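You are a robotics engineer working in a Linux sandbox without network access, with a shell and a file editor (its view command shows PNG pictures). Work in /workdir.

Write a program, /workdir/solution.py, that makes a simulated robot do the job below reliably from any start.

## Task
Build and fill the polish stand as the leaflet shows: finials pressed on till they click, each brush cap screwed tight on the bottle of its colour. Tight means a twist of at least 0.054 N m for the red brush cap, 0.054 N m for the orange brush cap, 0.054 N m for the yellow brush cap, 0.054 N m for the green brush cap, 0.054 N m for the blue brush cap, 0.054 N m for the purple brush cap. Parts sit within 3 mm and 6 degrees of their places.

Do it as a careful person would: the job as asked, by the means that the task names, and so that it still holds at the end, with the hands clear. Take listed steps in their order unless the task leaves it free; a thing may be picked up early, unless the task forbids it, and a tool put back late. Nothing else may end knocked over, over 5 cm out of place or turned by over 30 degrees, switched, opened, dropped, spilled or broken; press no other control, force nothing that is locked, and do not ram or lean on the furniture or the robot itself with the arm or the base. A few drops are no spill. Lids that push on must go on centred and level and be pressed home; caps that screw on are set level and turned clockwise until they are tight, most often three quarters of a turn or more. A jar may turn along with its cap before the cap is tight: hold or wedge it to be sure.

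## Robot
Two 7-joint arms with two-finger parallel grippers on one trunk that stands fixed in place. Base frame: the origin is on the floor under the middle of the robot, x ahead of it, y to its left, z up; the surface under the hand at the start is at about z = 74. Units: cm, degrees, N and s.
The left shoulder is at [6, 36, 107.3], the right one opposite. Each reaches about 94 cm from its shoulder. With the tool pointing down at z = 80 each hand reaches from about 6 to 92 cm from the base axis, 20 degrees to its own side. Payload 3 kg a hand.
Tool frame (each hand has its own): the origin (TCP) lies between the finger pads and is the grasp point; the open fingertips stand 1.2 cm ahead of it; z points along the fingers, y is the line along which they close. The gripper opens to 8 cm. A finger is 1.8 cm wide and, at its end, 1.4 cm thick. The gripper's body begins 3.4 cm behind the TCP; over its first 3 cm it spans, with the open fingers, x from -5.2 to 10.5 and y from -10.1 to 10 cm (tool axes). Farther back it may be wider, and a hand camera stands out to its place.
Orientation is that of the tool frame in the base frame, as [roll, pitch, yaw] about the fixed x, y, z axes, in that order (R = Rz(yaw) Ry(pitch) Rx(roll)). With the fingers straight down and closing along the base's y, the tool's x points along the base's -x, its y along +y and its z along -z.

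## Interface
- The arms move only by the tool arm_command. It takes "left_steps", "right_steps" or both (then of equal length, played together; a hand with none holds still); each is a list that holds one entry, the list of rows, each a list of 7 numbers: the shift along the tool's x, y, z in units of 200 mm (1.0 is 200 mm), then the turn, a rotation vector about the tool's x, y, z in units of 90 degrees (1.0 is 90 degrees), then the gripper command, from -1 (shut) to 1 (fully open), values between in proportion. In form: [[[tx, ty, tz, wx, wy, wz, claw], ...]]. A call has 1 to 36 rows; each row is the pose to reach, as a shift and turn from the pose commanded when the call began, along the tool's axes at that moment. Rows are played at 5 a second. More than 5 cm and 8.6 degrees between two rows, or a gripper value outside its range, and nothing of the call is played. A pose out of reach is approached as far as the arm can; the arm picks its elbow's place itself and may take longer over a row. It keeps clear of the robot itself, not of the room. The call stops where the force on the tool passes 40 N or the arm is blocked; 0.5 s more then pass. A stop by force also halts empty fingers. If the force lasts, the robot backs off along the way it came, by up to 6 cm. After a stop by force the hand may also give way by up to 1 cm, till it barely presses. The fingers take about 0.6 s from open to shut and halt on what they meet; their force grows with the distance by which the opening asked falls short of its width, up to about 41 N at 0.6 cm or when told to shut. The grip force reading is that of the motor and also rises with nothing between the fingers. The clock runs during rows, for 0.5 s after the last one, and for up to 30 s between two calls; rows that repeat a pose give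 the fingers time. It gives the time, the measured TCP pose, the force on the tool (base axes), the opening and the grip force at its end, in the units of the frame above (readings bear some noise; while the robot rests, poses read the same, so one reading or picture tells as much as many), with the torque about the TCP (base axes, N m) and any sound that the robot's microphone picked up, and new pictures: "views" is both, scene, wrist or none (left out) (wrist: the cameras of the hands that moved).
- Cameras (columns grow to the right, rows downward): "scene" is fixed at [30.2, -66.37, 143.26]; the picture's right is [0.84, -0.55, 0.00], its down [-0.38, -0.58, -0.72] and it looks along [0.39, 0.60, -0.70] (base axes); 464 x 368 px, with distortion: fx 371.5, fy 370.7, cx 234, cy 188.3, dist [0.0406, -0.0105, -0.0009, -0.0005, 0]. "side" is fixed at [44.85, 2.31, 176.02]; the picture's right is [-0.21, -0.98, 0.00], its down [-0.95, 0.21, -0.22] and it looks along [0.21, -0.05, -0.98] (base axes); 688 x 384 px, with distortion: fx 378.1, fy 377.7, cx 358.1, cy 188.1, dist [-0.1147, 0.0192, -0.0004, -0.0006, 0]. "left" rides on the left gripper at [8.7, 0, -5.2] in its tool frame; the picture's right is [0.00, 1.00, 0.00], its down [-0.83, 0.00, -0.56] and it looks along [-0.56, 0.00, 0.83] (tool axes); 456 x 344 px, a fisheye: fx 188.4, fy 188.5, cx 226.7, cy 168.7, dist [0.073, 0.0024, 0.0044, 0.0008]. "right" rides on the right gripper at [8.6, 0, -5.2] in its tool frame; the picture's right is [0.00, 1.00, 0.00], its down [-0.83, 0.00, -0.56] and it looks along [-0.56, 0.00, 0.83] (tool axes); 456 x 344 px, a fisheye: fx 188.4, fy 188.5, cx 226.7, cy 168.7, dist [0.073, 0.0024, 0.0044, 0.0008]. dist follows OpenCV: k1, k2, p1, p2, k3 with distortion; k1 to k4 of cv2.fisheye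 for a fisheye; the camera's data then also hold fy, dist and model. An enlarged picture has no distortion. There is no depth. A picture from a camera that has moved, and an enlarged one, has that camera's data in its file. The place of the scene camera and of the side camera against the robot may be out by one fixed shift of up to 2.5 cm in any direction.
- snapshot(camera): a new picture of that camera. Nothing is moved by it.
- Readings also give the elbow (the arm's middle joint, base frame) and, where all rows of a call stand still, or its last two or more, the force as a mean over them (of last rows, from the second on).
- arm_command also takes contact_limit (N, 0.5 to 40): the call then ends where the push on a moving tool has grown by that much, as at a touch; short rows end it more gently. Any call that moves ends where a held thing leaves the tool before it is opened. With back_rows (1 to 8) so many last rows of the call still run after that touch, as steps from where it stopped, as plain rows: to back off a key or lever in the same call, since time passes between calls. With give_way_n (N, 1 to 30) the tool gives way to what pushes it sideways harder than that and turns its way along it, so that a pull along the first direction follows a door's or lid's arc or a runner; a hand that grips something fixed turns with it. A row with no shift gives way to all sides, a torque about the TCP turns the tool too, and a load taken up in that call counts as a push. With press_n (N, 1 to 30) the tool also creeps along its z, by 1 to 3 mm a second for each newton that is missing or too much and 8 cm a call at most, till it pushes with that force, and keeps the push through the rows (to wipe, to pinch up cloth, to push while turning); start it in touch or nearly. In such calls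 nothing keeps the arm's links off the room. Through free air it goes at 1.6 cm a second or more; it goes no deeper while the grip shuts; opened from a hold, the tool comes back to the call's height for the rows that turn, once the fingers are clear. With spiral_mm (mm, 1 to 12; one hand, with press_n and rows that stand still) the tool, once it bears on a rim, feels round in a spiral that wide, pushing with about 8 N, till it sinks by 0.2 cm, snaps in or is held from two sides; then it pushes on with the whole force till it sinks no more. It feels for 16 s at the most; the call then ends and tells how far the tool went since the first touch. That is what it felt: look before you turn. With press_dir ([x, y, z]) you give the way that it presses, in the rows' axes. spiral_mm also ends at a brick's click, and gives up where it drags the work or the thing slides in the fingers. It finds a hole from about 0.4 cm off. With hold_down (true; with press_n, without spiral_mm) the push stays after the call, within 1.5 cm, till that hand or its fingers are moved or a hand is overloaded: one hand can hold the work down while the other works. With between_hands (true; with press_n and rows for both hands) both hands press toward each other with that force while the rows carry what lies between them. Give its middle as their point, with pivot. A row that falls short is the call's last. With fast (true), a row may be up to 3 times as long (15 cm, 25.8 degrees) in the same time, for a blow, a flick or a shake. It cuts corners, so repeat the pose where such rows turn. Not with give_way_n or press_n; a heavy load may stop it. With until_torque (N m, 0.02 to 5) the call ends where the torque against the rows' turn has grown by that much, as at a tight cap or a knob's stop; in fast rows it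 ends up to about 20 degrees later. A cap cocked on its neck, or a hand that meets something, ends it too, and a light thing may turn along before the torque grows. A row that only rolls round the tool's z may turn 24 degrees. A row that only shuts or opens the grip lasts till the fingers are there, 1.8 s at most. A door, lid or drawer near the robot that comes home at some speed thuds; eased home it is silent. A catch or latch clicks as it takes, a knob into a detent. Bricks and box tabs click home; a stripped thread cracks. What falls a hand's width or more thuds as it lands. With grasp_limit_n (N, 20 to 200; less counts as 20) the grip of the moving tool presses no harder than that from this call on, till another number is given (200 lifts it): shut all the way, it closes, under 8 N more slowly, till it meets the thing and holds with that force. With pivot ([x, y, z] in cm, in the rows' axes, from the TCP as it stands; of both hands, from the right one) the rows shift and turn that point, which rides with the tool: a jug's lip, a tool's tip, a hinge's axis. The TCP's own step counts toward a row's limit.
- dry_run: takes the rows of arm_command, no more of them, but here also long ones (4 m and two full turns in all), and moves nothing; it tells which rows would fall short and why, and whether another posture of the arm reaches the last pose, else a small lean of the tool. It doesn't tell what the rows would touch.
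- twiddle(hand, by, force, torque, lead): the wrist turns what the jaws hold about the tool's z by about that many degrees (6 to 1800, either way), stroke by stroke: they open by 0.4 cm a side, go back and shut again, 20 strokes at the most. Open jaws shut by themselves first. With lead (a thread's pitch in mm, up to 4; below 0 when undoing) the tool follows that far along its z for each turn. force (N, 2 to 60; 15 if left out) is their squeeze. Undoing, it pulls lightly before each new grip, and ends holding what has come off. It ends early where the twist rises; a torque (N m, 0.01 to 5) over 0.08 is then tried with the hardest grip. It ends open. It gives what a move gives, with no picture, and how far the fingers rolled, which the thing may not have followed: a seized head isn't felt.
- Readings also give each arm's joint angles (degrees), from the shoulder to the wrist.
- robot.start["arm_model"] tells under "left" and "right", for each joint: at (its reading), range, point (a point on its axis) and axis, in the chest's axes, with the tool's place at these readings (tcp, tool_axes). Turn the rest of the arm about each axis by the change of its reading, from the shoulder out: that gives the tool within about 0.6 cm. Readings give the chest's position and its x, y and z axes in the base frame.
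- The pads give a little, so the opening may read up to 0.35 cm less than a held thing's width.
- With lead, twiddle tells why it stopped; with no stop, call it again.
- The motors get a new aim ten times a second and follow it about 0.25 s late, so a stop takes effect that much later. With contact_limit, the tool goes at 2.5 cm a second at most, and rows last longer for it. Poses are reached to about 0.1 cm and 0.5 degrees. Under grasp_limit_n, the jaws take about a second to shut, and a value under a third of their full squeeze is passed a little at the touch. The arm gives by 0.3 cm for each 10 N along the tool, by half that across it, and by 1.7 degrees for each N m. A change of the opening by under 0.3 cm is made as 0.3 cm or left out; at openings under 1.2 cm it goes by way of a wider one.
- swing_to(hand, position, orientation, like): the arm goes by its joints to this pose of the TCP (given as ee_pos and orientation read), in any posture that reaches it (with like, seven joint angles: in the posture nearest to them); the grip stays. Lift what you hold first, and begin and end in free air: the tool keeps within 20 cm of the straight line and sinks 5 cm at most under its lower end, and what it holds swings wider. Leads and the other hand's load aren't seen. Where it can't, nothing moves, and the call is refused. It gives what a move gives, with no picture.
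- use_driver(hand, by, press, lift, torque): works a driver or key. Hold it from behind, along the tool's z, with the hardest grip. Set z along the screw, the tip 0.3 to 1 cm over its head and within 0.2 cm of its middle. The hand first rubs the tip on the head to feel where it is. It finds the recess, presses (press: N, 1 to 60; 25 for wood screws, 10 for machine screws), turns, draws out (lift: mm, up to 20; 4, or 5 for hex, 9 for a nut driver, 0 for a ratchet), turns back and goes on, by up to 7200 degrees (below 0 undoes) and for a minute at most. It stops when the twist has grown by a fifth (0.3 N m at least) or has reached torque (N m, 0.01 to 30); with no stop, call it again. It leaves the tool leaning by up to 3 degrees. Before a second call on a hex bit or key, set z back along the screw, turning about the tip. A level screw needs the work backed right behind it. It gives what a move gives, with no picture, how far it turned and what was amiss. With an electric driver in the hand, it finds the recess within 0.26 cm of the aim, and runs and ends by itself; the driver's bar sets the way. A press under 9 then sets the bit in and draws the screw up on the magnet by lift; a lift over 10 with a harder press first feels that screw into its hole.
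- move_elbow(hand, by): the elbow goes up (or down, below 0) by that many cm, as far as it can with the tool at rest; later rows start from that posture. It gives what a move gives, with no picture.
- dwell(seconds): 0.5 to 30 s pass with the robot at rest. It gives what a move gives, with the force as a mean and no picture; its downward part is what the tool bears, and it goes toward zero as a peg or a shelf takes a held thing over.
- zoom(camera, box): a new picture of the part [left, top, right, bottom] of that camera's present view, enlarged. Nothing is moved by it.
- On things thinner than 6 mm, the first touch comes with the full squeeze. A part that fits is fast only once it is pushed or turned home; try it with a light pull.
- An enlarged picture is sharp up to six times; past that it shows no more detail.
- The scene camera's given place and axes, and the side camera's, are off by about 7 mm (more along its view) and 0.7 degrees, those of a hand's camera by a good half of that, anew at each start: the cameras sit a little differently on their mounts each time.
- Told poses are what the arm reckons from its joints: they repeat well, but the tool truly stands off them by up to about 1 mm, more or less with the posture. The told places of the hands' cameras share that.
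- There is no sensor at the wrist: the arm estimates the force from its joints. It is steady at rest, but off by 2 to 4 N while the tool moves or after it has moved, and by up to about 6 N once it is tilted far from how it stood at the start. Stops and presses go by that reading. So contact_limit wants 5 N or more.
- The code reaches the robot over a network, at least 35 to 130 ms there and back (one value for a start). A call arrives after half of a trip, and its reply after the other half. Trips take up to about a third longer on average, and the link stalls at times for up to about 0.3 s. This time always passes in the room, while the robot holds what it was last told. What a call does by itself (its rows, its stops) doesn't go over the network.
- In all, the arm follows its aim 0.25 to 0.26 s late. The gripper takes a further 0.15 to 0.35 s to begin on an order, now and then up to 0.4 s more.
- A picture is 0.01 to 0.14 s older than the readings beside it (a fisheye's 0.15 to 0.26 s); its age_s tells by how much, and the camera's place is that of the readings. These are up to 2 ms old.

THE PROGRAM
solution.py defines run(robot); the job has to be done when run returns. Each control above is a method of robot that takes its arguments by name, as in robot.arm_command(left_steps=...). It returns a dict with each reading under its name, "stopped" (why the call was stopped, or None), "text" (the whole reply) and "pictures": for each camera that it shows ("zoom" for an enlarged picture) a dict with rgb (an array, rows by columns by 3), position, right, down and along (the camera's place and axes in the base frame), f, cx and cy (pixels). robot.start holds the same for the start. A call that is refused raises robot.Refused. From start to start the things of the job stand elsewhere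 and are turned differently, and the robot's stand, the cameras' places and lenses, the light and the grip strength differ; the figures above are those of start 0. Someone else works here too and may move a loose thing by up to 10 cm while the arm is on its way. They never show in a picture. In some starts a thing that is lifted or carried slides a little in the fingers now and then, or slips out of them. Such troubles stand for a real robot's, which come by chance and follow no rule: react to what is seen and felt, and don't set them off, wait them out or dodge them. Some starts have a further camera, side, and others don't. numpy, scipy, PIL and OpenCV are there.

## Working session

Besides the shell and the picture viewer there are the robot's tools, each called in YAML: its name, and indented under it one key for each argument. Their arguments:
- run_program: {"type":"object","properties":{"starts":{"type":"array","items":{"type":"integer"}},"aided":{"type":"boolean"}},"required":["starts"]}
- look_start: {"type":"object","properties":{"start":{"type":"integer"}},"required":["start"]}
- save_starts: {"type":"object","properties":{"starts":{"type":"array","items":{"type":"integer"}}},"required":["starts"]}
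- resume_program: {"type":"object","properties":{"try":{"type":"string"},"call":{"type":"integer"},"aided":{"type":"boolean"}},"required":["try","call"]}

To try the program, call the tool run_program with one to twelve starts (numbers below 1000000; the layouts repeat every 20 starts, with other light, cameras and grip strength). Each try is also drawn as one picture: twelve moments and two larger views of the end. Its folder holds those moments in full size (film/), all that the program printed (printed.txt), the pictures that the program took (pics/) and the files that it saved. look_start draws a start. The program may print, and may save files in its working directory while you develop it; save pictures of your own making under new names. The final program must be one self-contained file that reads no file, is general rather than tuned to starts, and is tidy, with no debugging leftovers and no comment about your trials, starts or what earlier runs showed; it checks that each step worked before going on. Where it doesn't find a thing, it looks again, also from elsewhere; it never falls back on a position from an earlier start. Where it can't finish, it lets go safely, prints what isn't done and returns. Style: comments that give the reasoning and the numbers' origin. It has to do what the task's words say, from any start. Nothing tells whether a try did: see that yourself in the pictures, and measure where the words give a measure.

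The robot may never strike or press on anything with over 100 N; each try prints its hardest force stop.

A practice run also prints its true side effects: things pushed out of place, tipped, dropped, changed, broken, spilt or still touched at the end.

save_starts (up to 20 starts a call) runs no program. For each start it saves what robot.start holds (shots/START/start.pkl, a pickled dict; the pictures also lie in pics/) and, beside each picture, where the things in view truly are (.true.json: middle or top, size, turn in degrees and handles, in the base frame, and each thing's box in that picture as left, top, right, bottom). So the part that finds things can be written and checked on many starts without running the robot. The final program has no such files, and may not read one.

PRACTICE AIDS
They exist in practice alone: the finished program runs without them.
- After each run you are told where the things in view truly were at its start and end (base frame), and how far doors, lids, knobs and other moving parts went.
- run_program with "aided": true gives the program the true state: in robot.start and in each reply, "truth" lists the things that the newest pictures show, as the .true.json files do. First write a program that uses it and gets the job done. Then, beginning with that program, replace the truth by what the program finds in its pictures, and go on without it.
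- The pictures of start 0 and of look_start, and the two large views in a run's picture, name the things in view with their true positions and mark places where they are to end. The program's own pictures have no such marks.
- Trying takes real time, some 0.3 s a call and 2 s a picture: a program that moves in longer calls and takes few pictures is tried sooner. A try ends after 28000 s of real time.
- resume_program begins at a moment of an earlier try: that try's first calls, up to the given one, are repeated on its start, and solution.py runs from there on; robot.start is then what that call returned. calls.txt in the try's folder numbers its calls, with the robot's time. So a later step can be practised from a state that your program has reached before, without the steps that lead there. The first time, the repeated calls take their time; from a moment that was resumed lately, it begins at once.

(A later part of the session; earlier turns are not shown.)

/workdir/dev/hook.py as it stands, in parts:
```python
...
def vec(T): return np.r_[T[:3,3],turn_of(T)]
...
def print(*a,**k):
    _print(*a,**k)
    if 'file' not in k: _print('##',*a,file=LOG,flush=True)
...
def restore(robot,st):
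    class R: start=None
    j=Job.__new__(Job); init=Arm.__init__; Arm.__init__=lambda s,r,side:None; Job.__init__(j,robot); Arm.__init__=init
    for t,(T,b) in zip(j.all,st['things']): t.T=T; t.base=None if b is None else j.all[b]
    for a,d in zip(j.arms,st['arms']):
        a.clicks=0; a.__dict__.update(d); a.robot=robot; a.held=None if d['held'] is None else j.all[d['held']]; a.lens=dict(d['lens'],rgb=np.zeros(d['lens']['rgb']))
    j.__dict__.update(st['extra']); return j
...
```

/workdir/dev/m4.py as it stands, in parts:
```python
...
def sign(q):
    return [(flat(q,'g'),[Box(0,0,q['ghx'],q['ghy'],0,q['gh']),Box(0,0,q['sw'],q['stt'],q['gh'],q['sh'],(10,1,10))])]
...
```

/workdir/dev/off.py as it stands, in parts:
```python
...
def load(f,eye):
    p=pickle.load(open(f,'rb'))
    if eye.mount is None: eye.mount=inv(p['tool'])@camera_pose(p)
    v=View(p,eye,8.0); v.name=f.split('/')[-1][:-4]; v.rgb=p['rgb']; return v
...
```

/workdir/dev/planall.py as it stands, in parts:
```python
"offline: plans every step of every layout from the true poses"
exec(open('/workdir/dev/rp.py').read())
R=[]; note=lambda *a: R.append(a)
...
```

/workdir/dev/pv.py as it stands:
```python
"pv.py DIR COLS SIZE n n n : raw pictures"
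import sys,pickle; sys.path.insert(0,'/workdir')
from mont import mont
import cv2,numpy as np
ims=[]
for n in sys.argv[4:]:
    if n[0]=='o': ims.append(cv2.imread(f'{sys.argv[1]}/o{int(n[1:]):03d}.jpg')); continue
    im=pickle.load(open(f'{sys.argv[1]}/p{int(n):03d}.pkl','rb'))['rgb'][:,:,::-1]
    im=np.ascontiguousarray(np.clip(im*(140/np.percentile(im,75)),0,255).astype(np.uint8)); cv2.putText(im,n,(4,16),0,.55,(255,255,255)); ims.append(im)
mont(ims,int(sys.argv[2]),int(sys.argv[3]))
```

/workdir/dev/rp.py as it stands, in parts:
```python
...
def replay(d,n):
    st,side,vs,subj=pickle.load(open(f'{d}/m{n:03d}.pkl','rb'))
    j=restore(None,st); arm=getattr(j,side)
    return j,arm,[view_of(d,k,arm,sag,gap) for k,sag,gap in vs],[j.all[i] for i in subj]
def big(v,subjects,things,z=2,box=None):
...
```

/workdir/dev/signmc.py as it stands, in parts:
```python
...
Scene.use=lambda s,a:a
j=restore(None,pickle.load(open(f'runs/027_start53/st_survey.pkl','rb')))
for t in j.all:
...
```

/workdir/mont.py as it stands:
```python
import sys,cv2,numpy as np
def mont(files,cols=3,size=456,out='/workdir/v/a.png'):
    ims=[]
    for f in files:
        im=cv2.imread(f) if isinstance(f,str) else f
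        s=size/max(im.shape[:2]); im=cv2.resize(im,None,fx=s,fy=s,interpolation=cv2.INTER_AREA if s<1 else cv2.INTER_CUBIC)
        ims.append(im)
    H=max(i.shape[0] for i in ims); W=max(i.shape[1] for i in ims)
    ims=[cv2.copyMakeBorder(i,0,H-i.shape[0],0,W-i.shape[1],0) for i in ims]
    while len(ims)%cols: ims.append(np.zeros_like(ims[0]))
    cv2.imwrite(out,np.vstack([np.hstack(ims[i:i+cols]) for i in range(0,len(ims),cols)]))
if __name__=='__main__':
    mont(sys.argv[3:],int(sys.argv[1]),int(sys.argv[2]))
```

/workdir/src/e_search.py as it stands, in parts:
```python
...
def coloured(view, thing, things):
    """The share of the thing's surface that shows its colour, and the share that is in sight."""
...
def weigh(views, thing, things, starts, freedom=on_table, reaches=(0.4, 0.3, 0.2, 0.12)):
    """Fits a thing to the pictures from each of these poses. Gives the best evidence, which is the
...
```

run_program:
  starts: [50,48,56,41,57,49]

```text
start 50: the program ran to its end; ended at 127 s after 64 calls; force stops 0; side effects: none; picture: runs/032_start50/film.png
truly, at the start (base frame, cm): marble slab middle [66.7, 1.5, 78.0], turned -97.0 degrees; riser block middle [77.7, -29.0, 75.7], turned -94.0 degrees; well bar middle [48.1, -21.6, 74.7], turned -102.0 degrees; well bar middle [64.4, -28.1, 74.7], turned -103.0 degrees; colour sign middle [91.7, 19.7, 82.6], turned -117.0 degrees; red polish bottle middle [54.9, 28.8, 76.3], turned -98.0 degrees; orange polish bottle middle [51.0, 21.4, 76.3], turned -113.0 degrees; yellow polish bottle middle [54.3, 38.9, 76.3], turned -91.0 degrees; green polish bottle middle [50.1, 27.7, 76.3], turned -118.0 degrees; blue polish bottle middle [59.1, 18.7, 76.3], turned -60.0 degrees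; purple polish bottle middle [68.0, 17.7, 76.3], turned -103.0 degrees; brass finial middle [80.6, 1.9, 74.9], turned -94.0 degrees; brass finial middle [71.8, -13.9, 74.9], turned -91.0 degrees; red brush cap middle [74.4, 31.3, 77.8], turned -92.0 degrees; orange brush cap middle [74.0, 18.7, 77.8], turned -92.0 degrees; yellow brush cap middle [74.7, 39.7, 77.8], turned -92.0 degrees
truly, at the end (base frame, cm): marble slab middle [66.7, 1.5, 78.0], turned -97.0 degrees; riser block middle [77.7, -29.0, 75.7], turned -94.0 degrees; well bar middle [48.1, -21.6, 74.7], turned -102.0 degrees; well bar middle [64.4, -28.1, 74.7], turned -103.0 degrees; colour sign middle [53.8, 1.9, 75.6], turned -97.0 degrees; red polish bottle middle [54.9, 28.8, 76.3], turned -98.0 degrees; orange polish bottle middle [51.0, 21.4, 76.3], turned -113.0 degrees; yellow polish bottle middle [54.3, 38.9, 76.3], turned -91.0 degrees; green polish bottle middle [50.1, 27.7, 76.3], turned -118.0 degrees; blue polish bottle middle [59.1, 18.7, 76.3], turned -60.0 degrees; purple polish bottle middle [68.0, 17.7, 76.3], turned -103.0 degrees; brass finial middle [80.6, 1.9, 74.9], turned -94.0 degrees; brass finial middle [71.8, -13.9, 74.9], turned -91.0 degrees; red brush cap middle [74.4, 31.3, 77.8], turned -92.0 degrees; orange brush cap middle [74.0, 18.7, 77.8], turned -92.0 degrees; yellow brush cap middle [74.7, 39.7, 77.8], turned -92.0 degrees
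Setback at the sign: the left hand was stopped: out of reach.
Setback at the sign: the sign cannot be set down as it is held.
Setback at the sign: the sign cannot be set down as it is held.
Setback at the sign: the sign cannot be set down as it is held.
Setback at the sign: the sign cannot be set down as it is held.
Setback at the sign: the sign cannot be set down as it is held.
Traceback (most recent call last):
  File "solution.py", line 1802, in run
    try: j.persist(t,place)
         ~~~~~~~~~^^^^^^^^^
  File "solution.py", line 1703, in persist
    raise setback
  File "solution.py", line 1699, in persist
    return self.install(thing, place)
           ~~~~~~~~~~~~^^^^^^^^^^^^^^
  File "solution.py", line 1634, in install
    self.put(arm, place)
    ~~~~~~~~^^^^^^^^^^^^
  File "solution.py", line 1406, in put
    raise Setback(f"the {thing.name} cannot be set down as it is held")
<run_path>.Setback: the sign cannot be set down as it is held

While letting go: the sign had to be put down.

start 48: the program ran to its end; ended at 145 s after 69 calls; force stops 0; side effects: none; picture: runs/032_start48/film.png
truly, at the start (base frame, cm): marble slab middle [64.2, -28.0, 78.0], turned -66.0 degrees; riser block middle [83.3, -51.8, 75.7], turned -93.0 degrees; well bar middle [56.5, -59.3, 74.7], turned -92.0 degrees; well bar middle [70.2, -56.3, 74.7], turned -71.0 degrees; colour sign middle [94.9, -17.9, 82.6], turned -111.0 degrees; red polish bottle middle [53.9, -3.6, 76.3], turned -67.0 degrees; orange polish bottle middle [58.5, -10.3, 76.3], turned -98.0 degrees; yellow polish bottle middle [66.1, 0.3, 76.3], turned -61.0 degrees; green polish bottle middle [63.1, 10.8, 76.3], turned -57.0 degrees; blue polish bottle middle [54.2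, 1.5, 76.3], turned -77.0 degrees; purple polish bottle middle [67.2, -9.4, 76.3], turned -113.0 degrees; brass finial middle [84.0, -20.5, 74.9], turned -97.0 degrees; brass finial middle [83.4, -30.9, 74.9], turned -110.0 degrees; red brush cap middle [74.6, 7.8, 77.8], turned -95.0 degrees; orange brush cap middle [73.5, -4.8, 77.8], turned -95.0 degrees; yellow brush cap middle [75.4, 16.2, 77.8], turned -95.0 degrees
truly, at the end (base frame, cm): marble slab middle [64.2, -28.0, 78.0], turned -66.0 degrees; riser block middle [83.3, -51.8, 75.7], turned -93.0 degrees; well bar middle [56.5, -59.3, 74.7], turned -92.0 degrees; well bar middle [70.2, -56.3, 74.7], turned -71.0 degrees; colour sign middle [69.9, -25.4, 82.8], turned -66.0 degrees; red polish bottle middle [53.9, -3.6, 76.3], turned -67.0 degrees; orange polish bottle middle [58.5, -10.3, 76.3], turned -98.0 degrees; yellow polish bottle middle [66.1, 0.3, 76.3], turned -61.0 degrees; green polish bottle middle [63.1, 10.8, 76.3], turned -57.0 degrees; blue polish bottle middle [54.2, 1.5, 76.3], turned -77.0 degrees; purple polish bottle middle [67.2, -9.4, 76.3], turned -113.0 degrees; brass finial middle [84.0, -20.5, 74.9], turned -97.0 degrees; brass finial middle [83.4, -30.9, 74.9], turned -110.0 degrees; red brush cap middle [74.6, 7.8, 77.8], turned -95.0 degrees; orange brush cap middle [73.5, -4.8, 77.8], turned -95.0 degrees; yellow brush cap middle [75.4, 16.2, 77.8], turned -95.0 degrees

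start 56: the program ran to its end; ended at 125 s after 63 calls; force stops 0; side effects: none; picture: runs/032_start56/film.png
truly, at the start (base frame, cm): marble slab middle [64.5, -19.6, 78.0], turned -80.0 degrees; riser block middle [76.9, -47.2, 75.7], turned -84.0 degrees; well bar middle [50.7, -47.5, 74.7], turned -105.0 degrees; well bar middle [63.2, -45.5, 74.7], turned -87.0 degrees; colour sign middle [84.7, 2.8, 82.6], turned -67.0 degrees; red polish bottle middle [66.4, 9.4, 76.3], turned -101.0 degrees; orange polish bottle middle [46.5, -11.1, 76.3], turned -72.0 degrees; yellow polish bottle middle [64.7, 20.9, 76.3], turned -112.0 degrees; green polish bottle middle [51.4, 4.8, 76.3], turned -88.0 degrees; blue polish bottle middle [46.2, -4.9, 76.3], turned -50.0 degrees; purple polish bottle middle [55.7, -1.8, 76.3], turned -111.0 degrees; brass finial middle [77.1, -16.0, 74.9], turned -76.0 degrees; brass finial middle [77.2, -26.1, 74.9], turned -106.0 degrees; red brush cap middle [74.1, 10.7, 77.8], turned -91.0 degrees; orange brush cap middle [73.8, -1.9, 77.8], turned -91.0 degrees; yellow brush cap middle [74.3, 19.1, 77.8], turned -91.0 degrees
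truly, at the end (base frame, cm): marble slab middle [64.5, -19.6, 78.0], turned -80.0 degrees; riser block middle [76.9, -47.2, 75.7], turned -84.0 degrees; well bar middle [50.7, -47.5, 74.7], turned -105.0 degrees; well bar middle [63.2, -45.5, 74.7], turned -87.0 degrees; colour sign middle [70.4, -18.6, 82.8], turned -80.0 degrees; red polish bottle middle [66.4, 9.4, 76.3], turned -101.0 degrees; orange polish bottle middle [46.5, -11.1, 76.3], turned -72.0 degrees; yellow polish bottle middle [64.7, 20.9, 76.3], turned -112.0 degrees; green polish bottle middle [51.4, 4.8, 76.3], turned -88.0 degrees; blue polish bottle middle [46.2, -4.9, 76.3], turned -50.0 degrees; purple polish bottle middle [55.7, -1.8, 76.3], turned -111.0 degrees; brass finial middle [77.1, -16.0, 74.9], turned -76.0 degrees; brass finial middle [77.2, -26.1, 74.9], turned -106.0 degrees; red brush cap middle [74.1, 10.7, 77.8], turned -91.0 degrees; orange brush cap middle [73.8, -1.9, 77.8], turned -91.0 degrees; yellow brush cap middle [74.3, 19.1, 77.8], turned -91.0 degrees

start 41: the program ran to its end; ended at 129 s after 63 calls; force stops 0; side effects: none; picture: runs/032_start41/film.png
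truly, at the start (base frame, cm): marble slab middle [62.9, -17.1, 78.0], turned -93.0 degrees; riser block middle [74.5, -42.4, 75.7], turned -83.0 degrees; well bar middle [47.7, -39.9, 74.7], turned -85.0 degrees; well bar middle [59.2, -44.2, 74.7], turned -77.0 degrees; colour sign middle [83.3, 3.1, 82.6], turned -108.0 degrees; red polish bottle middle [63.9, 10.6, 76.3], turned -105.0 degrees; orange polish bottle middle [51.1, -2.0, 76.3], turned -100.0 degrees; yellow polish bottle middle [54.6, 15.8, 76.3], turned -116.0 degrees; green polish bottle middle [47.6, 17.1, 76.3], turned -62.0 degrees; blue polish bottle middle [57.2, -1.1, 76.3], turned -111.0 degrees; purple polish bottle middle [62.8, 1.4, 76.3], turned -112.0 degrees; brass finial middle [79.8, -21.5, 74.9], turned -69.0 degrees; brass finial middle [82.2, -13.7, 74.9], turned -92.0 degrees; red brush cap middle [73.3, 15.3, 77.8], turned -90.0 degrees; orange brush cap middle [73.4, 2.7, 77.8], turned -90.0 degrees; yellow brush cap middle [73.2, 23.7, 77.8], turned -90.0 degrees
truly, at the end (base frame, cm): marble slab middle [62.9, -17.1, 78.0], turned -93.0 degrees; riser block middle [74.5, -42.4, 75.7], turned -83.0 degrees; well bar middle [47.7, -39.9, 74.7], turned -85.0 degrees; well bar middle [59.2, -44.2, 74.7], turned -77.0 degrees; colour sign middle [69.0, -17.5, 82.8], turned -93.0 degrees; red polish bottle middle [63.9, 10.6, 76.3], turned -105.0 degrees; orange polish bottle middle [51.1, -2.0, 76.3], turned -100.0 degrees; yellow polish bottle middle [54.6, 15.8, 76.3], turned -116.0 degrees; green polish bottle middle [47.6, 17.1, 76.3], turned -62.0 degrees; blue polish bottle middle [57.2, -1.1, 76.3], turned -111.0 degrees; purple polish bottle middle [62.8,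 1.4, 76.3], turned -112.0 degrees; brass finial middle [79.8, -21.5, 74.9], turned -69.0 degrees; brass finial middle [82.2, -13.7, 74.9], turned -92.0 degrees; red brush cap middle [73.3, 15.3, 77.8], turned -90.0 degrees; orange brush cap middle [73.4, 2.7, 77.8], turned -90.0 degrees; yellow brush cap middle [73.2, 23.7, 77.8], turned -90.0 degrees

start 57: the program ran to its end; ended at 198 s after 90 calls; force stops 0; side effects: none; picture: runs/032_start57/film.png
truly, at the start (base frame, cm): marble slab middle [63.3, -18.4, 78.0], turned -83.0 degrees; riser block middle [76.3, -45.5, 75.7], turned -91.0 degrees; well bar middle [55.1, -46.0, 74.7], turned -71.0 degrees; well bar middle [65.9, -48.0, 74.7], turned -84.0 degrees; colour sign middle [89.9, -1.0, 82.6], turned -100.0 degrees; red polish bottle middle [64.7, 6.1, 76.3], turned -90.0 degrees; orange polish bottle middle [47.5, -4.8, 76.3], turned -72.0 degrees; yellow polish bottle middle [65.1, 12.4, 76.3], turned -91.0 degrees; green polish bottle middle [47.0, 15.4, 76.3], turned -75.0 degrees; blue polish bottle middle [60.2, -0.5, 76.3], turned -104.0 degrees; purple polish bottle middle [76.5, -9.0, 76.3], turned -72.0 degrees; brass finial middle [76.7, -24.8, 74.9], turned -101.0 degrees; brass finial middle [76.4, -18.0, 74.9], turned -115.0 degrees; red brush cap middle [75.7, 13.2, 77.8], turned -93.0 degrees; orange brush cap middle [75.2, 0.6, 77.8], turned -93.0 degrees; yellow brush cap middle [76.1, 21.6, 77.8], turned -93.0 degrees
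truly, at the end (base frame, cm): marble slab middle [63.3, -18.4, 78.0], turned -83.0 degrees; riser block middle [76.3, -45.5, 75.7], turned -91.0 degrees; well bar middle [55.1, -46.0, 74.7], turned -71.0 degrees; well bar middle [65.9, -48.0, 74.7], turned -84.0 degrees; colour sign middle [69.3, -17.7, 82.8], turned -83.0 degrees; red polish bottle middle [64.7, 6.1, 76.3], turned -90.0 degrees; orange polish bottle middle [47.5, -4.8, 76.3], turned -72.0 degrees; yellow polish bottle middle [65.1, 12.4, 76.3], turned -91.0 degrees; green polish bottle middle [47.0, 15.4, 76.3], turned -75.0 degrees; blue polish bottle middle [60.2, -0.5, 76.3], turned -104.0 degrees; purple polish bottle middle [76.5, -9.0, 76.3], turned -72.0 degrees; brass finial middle [76.7, -24.8, 74.9], turned -101.0 degrees; brass finial middle [76.4, -18.0, 74.9], turned -115.0 degrees; red brush cap middle [75.7, 13.2, 77.8], turned -93.0 degrees; orange brush cap middle [75.2, 0.6, 77.8], turned -93.0 degrees; yellow brush cap middle [76.1, 21.6, 77.8], turned -93.0 degrees
Setback at the sign: the right hand was stopped: stopped in row 7 (right hand): the force on the tool changed by as much as was asked; the commanded pose now lies on the row's line, as far along as the tool got.

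start 49: the program ran to its end; ended at 130 s after 65 calls; force stops 0; side effects: none; picture: runs/032_start49/film.png
truly, at the start (base frame, cm): marble slab middle [62.9, -18.3, 78.0], turned -108.0 degrees; riser block middle [78.3, -45.2, 75.7], turned -91.0 degrees; well bar middle [53.9, -48.4, 74.7], turned -91.0 degrees; well bar middle [70.8, -49.2, 74.7], turned -89.0 degrees; colour sign middle [86.4, -0.2, 82.6], turned -87.0 degrees; red polish bottle middle [78.4, -3.3, 76.3], turned -128.0 degrees; orange polish bottle middle [59.1, 1.6, 76.3], turned -119.0 degrees; yellow polish bottle middle [65.4, 16.9, 76.3], turned -68.0 degrees; green polish bottle middle [54.6, 11.2, 76.3], turned -86.0 degrees; blue polish bottle middle [46.1, 4.5, 76.3], turned -97.0 degrees; purple polish bottle middle [63.7, -0.9, 76.3], turned -94.0 degrees; brass finial middle [78.1, -8.3, 74.9], turned -80.0 degrees; brass finial middle [71.5, -34.5, 74.9], turned -102.0 degrees; red brush cap middle [74.2, 15.8, 77.8], turned -83.0 degrees; orange brush cap middle [75.7, 3.3, 77.8], turned -83.0 degrees; yellow brush cap middle [73.2, 24.1, 77.8], turned -83.0 degrees
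truly, at the end (base frame, cm): marble slab middle [62.9, -18.3, 78.0], turned -108.0 degrees; riser block middle [78.3, -45.2, 75.7], turned -91.0 degrees; well bar middle [53.9, -48.4, 74.7], turned -91.0 degrees; well bar middle [70.8, -49.2, 74.7], turned -89.0 degrees; colour sign middle [68.8, -20.3, 82.8], turned -108.0 degrees; red polish bottle middle [78.4, -3.3, 76.3], turned -128.0 degrees; orange polish bottle middle [59.1, 1.6, 76.3], turned -119.0 degrees; yellow polish bottle middle [65.4, 16.9, 76.3], turned -68.0 degrees; green polish bottle middle [54.6, 11.2, 76.3], turned -86.0 degrees; blue polish bottle middle [46.1, 4.5, 76.3], turned -97.0 degrees; purple polish bottle middle [63.7, -0.9, 76.3], turned -94.0 degrees; brass finial middle [78.1, -8.3, 74.9], turned -80.0 degrees; brass finial middle [71.5, -34.5, 74.9], turned -102.0 degrees; red brush cap middle [74.2, 15.8, 77.8], turned -83.0 degrees; orange brush cap middle [75.7, 3.3, 77.8], turned -83.0 degrees; yellow brush cap middle [73.2, 24.1, 77.8], turned -83.0 degrees
```

```bash
cd /workdir; for s in 50 48 56 41 57 49; do echo "--- $s"; sed -n '/== saved survey/,$p' runs/032_start$s/log.txt | cut -c1-160 | grep -E "^  >|##|dry_run|measure|leant|heard" | head -30; done
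```

```text
--- 50
  > plan left 10 [   5.95    0.     15.8    -0.   -172.5    -0.  ] 7.34
  > confirm sign 0.93 [ 0.03  0.06  0.   -0.   -0.   -0.12]
   measure [13] sag [ 0.04 -0.02 -0.11] sign 0.99/79 [ 0.01 -0.04  0.16]
43 dry_run right hand would fall short: row 2, 3 (row 2: the arm would meet the other arm; short by 9.4 cm and 7.0 degrees; no clear posture reaches the last po
44 dry_run right hand would fall short: row 2, 3 (row 2: the arm would meet the other arm; short by 7.0 cm and 8.0 degrees; no clear posture reaches the last po
45 dry_run right hand would fall short: row 3, 4 (row 3: the arm would meet the other arm; short by 4.8 cm and 7.0 degrees; no clear posture reaches the last po
46 dry_run every row is in reach
  > in hand 0.90 [ 0.2   0.04  0.24  0.13 -0.25 -0.22]
   measure [16, 14] sag [ 0.03 -0.04 -0.14] slab 0.98/473 [ 0.06  0.06 -0.02]
   measure [16, 14] sag [ 0.03 -0.03 -0.13] slab 0.96/473 [-0.   -0.    0.01]
## Setback at the sign: the left hand was stopped: out of reach.
## Setback at the sign: the sign cannot be set down as it is held.
## Setback at the sign: the sign cannot be set down as it is held.
## Setback at the sign: the sign cannot be set down as it is held.
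## Setback at the sign: the sign cannot be set down as it is held.
## Setback at the sign: the sign cannot be set down as it is held.
## Traceback (most recent call last):
## While letting go: the sign had to be put down.
--- 48
29 dry_run every row is in reach
  > plan right 6 [   6.18   -0.     15.68 -166.3     0.     68.88] 4.05
  > confirm sign 0.86 [-0.18  0.05  0.    0.   -0.    0.59]
   measure [13] sag [0.03 0.03 0.04] sign 0.95/85 [ 0.07 -0.05 -0.18]
43 dry_run left hand would fall short: row 4 (row 4: the arm would meet the other arm; short by 2.4 cm and 0.0 degrees; no clear posture reaches the last pose f
44 dry_run every row is in reach
  > in hand 0.81 [ 0.13 -0.01 -0.06 -0.09  0.34  0.21]
  > slid? 0.85 [0.21 0.01 0.01 0.3  0.61 0.14]
   measure [16, 14] sag [ 0.14 -0.03  0.04] slab 0.94/477 [ 0.   -0.02  0.14]
   measure [16, 14] sag [ 0.14 -0.02  0.04] slab 0.93/477 [ 0.    0.01 -0.  ]
  > peck 0 [ 0.04  0.09  0.03  0.11 -0.14 -0.12] None
  > level [ 0.51  0.02  0.59  0.07 -2.04 -0.15]
  > down [ 0.47  0.04 -0.17  0.07 -1.94 -0.25]
  > in hand 0.86 [ 0.03 -0.03  0.05 -0.37 -1.92  0.09]
  > misfit 0.03
65 dry_run every row is in reach
   measure [19] sag [ 0.01 -0.04 -0.01] slab 0.91/214 [ 0.01 -0.02 -0.18]
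  > seated sign 0.86 [ 0.02  0.02  0.01 -0.65 -0.01  0.11]
--- 56
  > plan left 0 [ -6.1    0.    15.75   0.   150.    -0.  ] 0.35
  > confirm sign 0.83 [ 0.02 -0.05 -0.    0.    0.    0.06]
   measure [13] sag [-0.03 -0.03 -0.01] sign 0.82/85 [ 0.07  0.04 -0.14]
39 dry_run every row is in reach
  > in hand 0.88 [ 0.08 -0.05 -0.07 -0.43  0.22 -0.08]
   measure [16, 14] sag [ 0.02 -0.02  0.08] slab 0.95/433 [-0.01 -0.04  0.01]
   measure [16, 14] sag [ 0.02 -0.02  0.13] slab 0.94/433 [-0.01 -0.    0.  ]
  > peck 0 [-0.02  0.    0.02 -0.02  0.25  0.15] None
  > level [-0.57  0.    0.54  0.16  2.25  0.05]
  > down [-0.53  0.04 -0.17  0.15  2.05  0.05]
  > in hand 0.89 [-0.02  0.03  0.03  0.76 -1.99  0.51]
  > misfit 0.06
59 dry_run every row is in reach
   measure [19] sag [0.   0.01 0.04] slab 0.94/214 [0.03 0.07 0.08]
  > seated sign 0.84 [ 0.02 -0.01 -0.05  0.75 -0.08 -0.05]
--- 41
29 dry_run every row is in reach
  > plan right 0 [   6.14   -0.     15.72 -170.45    0.     57.86] 0.45
  > confirm sign 0.77 [ 0.24 -0.12 -0.    0.   -0.   -0.34]
   measure [13] sag [-0.06  0.1  -0.1 ] sign 0.88/85 [-0.11  0.06  0.24]
40 dry_run every row is in reach
  > in hand 0.89 [-0.14  0.    0.02  0.23  0.23  0.07]
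   measure [16, 14] sag [-0.06  0.21 -0.07] slab 0.93/447 [ 0.09 -0.01  0.05]
   measure [16, 14] sag [-0.06  0.2  -0.09] slab 0.92/447 [-0. -0.  0.]
  > peck 0 [-0.01 -0.02 -0.01 -0.05  0.19 -0.11] None
  > level [ 0.42 -0.05  0.65 -0.26 -1.61 -0.12]
  > down [ 0.46  0.03 -0.08 -0.01 -1.61 -0.2 ]
  > in hand 0.89 [-0.15 -0.02  0.07 -0.15 -1.46 -0.03]
  > misfit 0.04
59 dry_run every row is in reach
   measure [19] sag [0.01 0.1  0.05] slab 0.90/205 [-0.11 -0.05 -0.07]
  > seated sign 0.84 [ 0.02 -0.02 -0.03  0.58  0.14  0.1 ]
--- 57
29 dry_run every row is in reach
  > plan right 4 [   6.25   -0.     15.6  -155.88    0.     90.  ] 4.31
  > confirm sign 0.81 [ 1.44 -1.21 -0.   -0.    0.   -4.12]
   measure [13] sag [ 0.02 -0.04  0.06] sign 0.92/74 [-0.19  0.13  0.52]
## Setback at the sign: the right hand was stopped: stopped in row 7 (right hand): the force on the tool changed by as much as was asked; the commanded pose now
  > group holder 0.60 [  90.26   -0.82   74.     -0.      0.   -100.92]
  > group holder 0.60 [  90.26   -0.82   74.     -0.      0.   -100.92]
  > group holder 0.60 [  90.26   -0.82   74.     -0.      0.   -100.92]
  > group holder 0.66 [ 91.68   0.37  74.    -0.     0.   -97.08]
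  > found sign [  90.09   -0.9    74.4    -0.      0.   -100.31]
50 dry_run every row is in reach
  > plan right 4 [   6.22   -0.     15.64 -161.44    0.     79.61] 4.99
  > confirm sign 0.74 [-0.16 -0.21 -0.   -0.    0.   -0.71]
   measure [19] sag [-0.03 -0.05  0.08] sign 0.70/93 [-0.03  0.05  0.16]
64 dry_run every row is in reach
  > in hand 0.82 [ 0.1  -0.02 -0.26  0.61  0.29 -0.3 ]
  > slid? 0.86 [ 0.13 -0.03 -0.15 -0.97  0.03 -0.43]
   measure [22, 20] sag [ 0.04 -0.07  0.16] slab 0.87/407 [ 0.01 -0.04  0.19]
   measure [22, 20] sag [ 0.03 -0.06  0.18] slab 0.86/407 [ 0.    0.01 -0.01]
  > peck 0 [-0.17 -0.17  0.75 -0.55  0.31 -0.21] stopped in row 11 (right hand): the forc
  > peck -0.07 [ 0.04 -0.    0.09  0.21 -0.01  0.1 ] None
  > level [ 0.61 -0.12  0.52  0.32 -2.21  0.16]
  > down [ 0.61 -0.1  -0.25  0.2  -2.11  0.22]
  > in hand 0.84 [-0.08  0.01 -0.08 -0.17 -2.74 -0.3 ]
  > slid? 0.86 [-0.07  0.   -0.08 -0.15 -2.78 -0.25]
  > misfit 0.27
86 dry_run every row is in reach
   measure [25] sag [-0.04 -0.05  0.01] slab 0.92/211 [-0.06  0.09 -0.15]
  > seated sign 0.84 [ 0.01 -0.02 -0.05  0.78  0.14  0.03]
--- 49
28 dry_run every row is in reach
  > plan left 2 [ -6.25   0.    15.6    0.   120.    -0.  ] 6.17
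  > confirm sign 0.90 [-0.36 -0.29 -0.   -0.   -0.    1.16]
   measure [13] sag [-0.04  0.17  0.1 ] sign 0.92/77 [ 0.06  0.04 -0.17]
41 dry_run every row is in reach
  > in hand 0.89 [-0.25  0.02  0.26 -0.57  0.18 -0.06]
   measure [16, 14] sag [-0.02  0.1   0.08] slab 0.95/334 [ 0.01  0.06 -0.  ]
   measure [16, 14] sag [-0.02  0.09  0.06] slab 0.95/334 [ 0.    0.01 -0.  ]
  > peck 0 [-0.05  0.03 -0.03 -0.08  0.14  0.33] None
  > level [-0.61  0.05  0.52  0.07  2.34  0.17]
  > down [-0.61  0.06 -0.17 -0.03  1.94  0.2 ]
  > in hand 0.91 [ 0.07  0.03  0.01  0.14 -1.83 -0.14]
  > misfit 0.08
61 dry_run every row is in reach
   measure [19] sag [ 0.02  0.03 -0.02] slab 0.95/217 [-0.   -0.07  0.07]
  > seated sign 0.85 [-0.04 -0.   -0.02 -0.08 -0.03 -0.06]
```

```bash
cd /workdir; sed -n '/== saved survey/,$p' runs/032_start50/log.txt | cut -c1-330 | sed -n 22,40p; grep -E "^   (sign|holder)" runs/032_start57/log.txt;  sed -n '/== saved survey/,$p' runs/032_start57/log.txt | cut -c1-230 | sed -n 1,14p; python3 dev/pv.py runs/032_start57 3 480 o13 o19 21
```

```text
46 dry_run every row is in reach
47 99 r  15  [53.98, -7.37, 97.67] [179.9, 37.8, -157.0] q [  5   5  17 137 -79   0  77] e [16.6, -32.7, 137.97] F [1.0, -0.4, 0.6] g 7.99 0.0 
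  > in hand 0.90 [ 0.2   0.04  0.24  0.13 -0.25 -0.22]
   measure [16, 14] sag [ 0.03 -0.04 -0.14] slab 0.98/473 [ 0.06  0.06 -0.02]
   measure [16, 14] sag [ 0.03 -0.03 -0.13] slab 0.96/473 [-0.   -0.    0.01]
51 101 l  8  [71.96, -6.15, 92.93] [179.9, -13.0, 83.2] q [ 38  70 -10  27  -2  89 -62] e [32.4, 17.0, 110.49] F [-2.5, -1.4, -2.7] g 0.4 29.7 left hand out of reach, approached as far as the arm can: row 6 (row 6: the arm is stretched; short by 0.4 cm and 2.0 degrees)
## Setback at the sign: the left hand was stopped: out of reach.
52 102 r  2  [53.97, -7.39, 97.68] [179.9, 37.8, -157.0] q [  5   5  17 137 -79   0  77] e [16.5, -32.69, 137.99] F [-0.3, 1.3, 0.7] g 7.99 0.0 
53 103 r  10 {'contact_limit': 15} [53.99, -7.39, 98.0] [179.9, 37.8, -157.0] q [  5   5  17 138 -76   0  75] e [16.29, -32.7, 138.09] F [2.4, 1.0, -1.5] g 7.99 0.1 right hand out of reach, approached as far as the arm can: row 2 (row 2: the arm would meet the other arm; short by 0.8 cm and 0.0 degrees)
54 104 l  10 {'contact_limit': 15} [71.71, -6.04, 95.2] [179.9, -13.0, 83.2] q [ 39  69 -11  26  -1  91 -63] e [32.28, 16.98, 111.28] F [-0.6, -0.2, -1.1] g 0.4 30.0 left hand out of reach, approached as far as the arm can: row 5 (row 5: the arm is stretched; short by 0.7 cm and 0.0 degrees)
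55 108 r  15  [46.04, -51.98, 105.99] [179.8, 0.2, -179.8] q [  0 -21 -20 141  -8  59 -16] e [2.0, -38.91, 139.61] F [-1.7, 0.9, -0.8] g 7.99 0.2 
## Setback at the sign: the sign cannot be set down as it is held.
56 110 l  10 {'contact_limit': 15} [71.49, -5.92, 96.95] [179.9, -13.0, 83.3] q [ 39  68 -12  25  -1  93 -63] e [32.28, 17.08, 111.69] F [-1.6, 0.0, -2.5] g 0.4 30.0 left hand out of reach, approached as far as the arm can: row 4 (row 4: the arm is stretched; short by 0.7 cm and 0.0 degrees)
## Setback at the sign: the sign cannot be set down as it is held.
57 111 l  10 {'contact_limit': 15} [71.35, -5.78, 98.54] [179.8, -12.8, 83.2] q [ 39  66 -11  26  -1  94 -63] e [32.2, 17.11, 112.5] F [-1.8, 0.4, -2.5] g 0.4 30.0 left hand out of reach, approached as far as the arm can: row 4 (row 4: the arm is stretched; short by 0.6 cm and 0.0 degrees)
## Setback at the sign: the sign cannot be set down as it is held.
## Setback at the sign: the sign cannot be set down as it is held.
## Setback at the sign: the sign cannot be set down as it is held.
## Traceback (most recent call last):
   sign (array([89.87, -0.94, 74.4 ]), -100.5)
   holder (array([90.11, -0.99, 74.  ]), -101.4)
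== saved survey call 27
28 74 l  17  [45.99, 52.0, 106.07] [179.9, -0.3, 180.0] q [ -8 -20 -13 141  -5  59 -18] e [2.59, 37.38, 139.82] F [-1.0, 0.4, 0.4] g 8.0 0.0 
29 dry_run every row is in reach
  > plan right 4 [   6.25   -0.     15.6  -155.88    0.     90.  ] 4.31
30 76 r  2  [46.0, -51.97, 106.01] [-179.9, 0.0, -179.9] q [ 10 -23 -30 141 -13  60 -11] e [1.3, -41.11, 139.19] F [0.4, 0.4, -0.2] g 3.72 0.0 
31 80 r  20  [79.73, -5.36, 95.89] [-172.0, 59.8, -93.4] q [  26   46  -16   80   86   59 -118] e [32.4, -25.8, 123.71] F [-0.4, 0.1, 2.8] g 3.72 0.1 
32 81 r  1  [79.72, -5.39, 95.89] [-172.0, 59.7, -93.5] q [  26   46  -16   80   86   59 -118] e [32.28, -25.81, 123.72] F [-0.5, 0.1, 3.0] g 3.72 0.1 
  > confirm sign 0.81 [ 1.44 -1.21 -0.   -0.    0.   -4.12]
   measure [13] sag [ 0.02 -0.04  0.06] sign 0.92/74 [-0.19  0.13  0.52]
34 85 r  8 {'contact_limit': 10} [85.97, -7.77, 93.42] [-171.6, 59.7, -96.6] q [  22   59  -18   61   87   60 -112] e [35.79, -26.7, 116.79] F [-0.5, 0.3, 2.5] g 3.72 0.1 
35 87 r  11 {'contact_limit': 10} [86.05, -7.76, 92.06] [-171.0, 59.8, -96.2] q [  21   60  -17   60   87   59 -113] e [36.09, -26.8, 116.09] F [0.4, 0.2, 2.9] g 3.72 0.1 stopped in row 7 (right hand): TOUCH
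## Setback at the sign: the right hand was stopped: stopped in row 7 (right hand): the force on the tool changed by as much as was asked; the commanded pose now lies on the row's line, as far along as the tool got.
36 88 r  2  [85.96, -7.82, 91.97] [-172.4, 60.0, -97.4] q [  21   60  -16   60   87   59 -112] e [36.1, -26.89, 116.0] F [0.4, 0.4, 1.9] g 4.43 0.0 
37 90 r  10 {'contact_limit': 15} [85.98, -7.86, 95.93] [-173.2, 59.7, -98.1] q [  21   57  -17   61   85   60 -109] e [35.49, -27.0, 118.01] F [-1.5, -0.3, 2.7] g 4.43 0.1 
```

View /workdir/v/a.png

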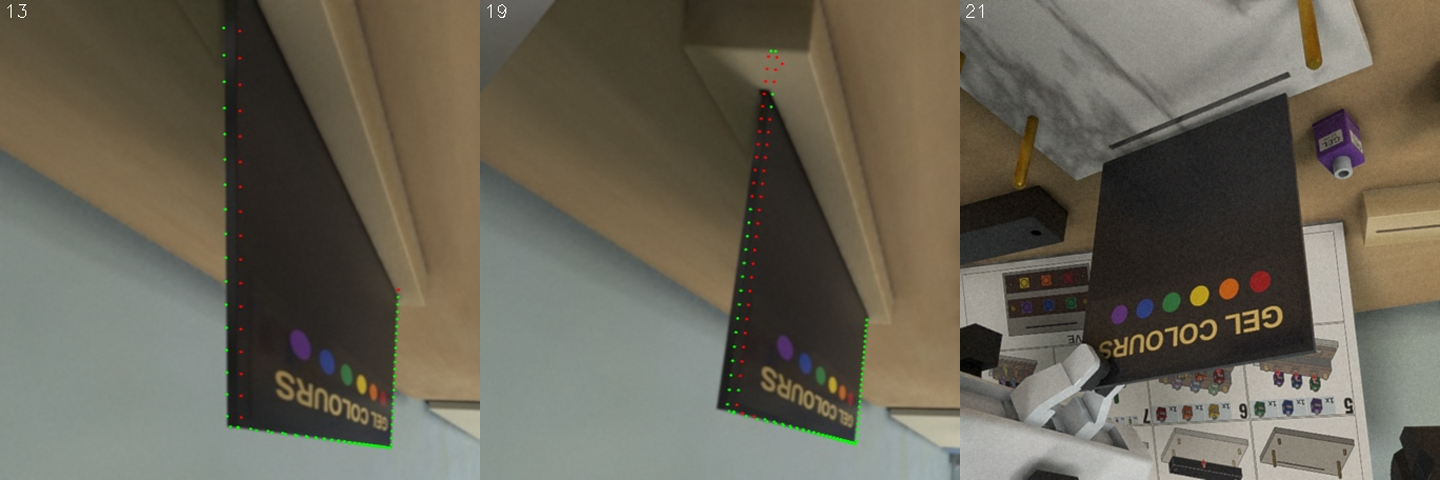

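```bash
cd /workdir; cat > /tmp/a.py <<'E'
exec(open('/workdir/dev/rp.py').read())
note=lambda *a:0
ims=[]
for s in (57,41,56,48):
    d=f'runs/032_start{s}'
    j,arm,views,subj=replay(d,13); j0=restore(None,pickle.load(open(d+'/st_survey.pkl','rb')))
    j.sign.T=j0.sign.T; j.holder.T=j0.holder.T
    e,T=weigh(views,j.sign,j.things,[j.sign.T]); print(s,e,vec(inv(j.sign.T)@T),coloured(views[0],j.sign,j.things))
    ims.append(big(views[0],[j.sign,j.holder],j.things,1))
mont(ims,4,400)
E
python3 /tmp/a.py
```

```text
57 0.811389048532275 [ 1.44 -1.21 -0.   -0.    0.   -4.12] (np.float32(0.7847267), np.float64(0.8131487889273357))
41 0.7733745323690373 [ 0.24 -0.12 -0.    0.   -0.   -0.34] (np.float32(0.68792677), np.float64(0.8316498316498316))
56 0.8262779781075774 [ 0.02 -0.05 -0.    0.    0.    0.06] (np.float32(0.8275199), np.float64(0.8387096774193549))
48 0.8586918120501471 [-0.18  0.05  0.    0.   -0.    0.59] (np.float32(0.7550468), np.float64(0.8235294117647058))
```

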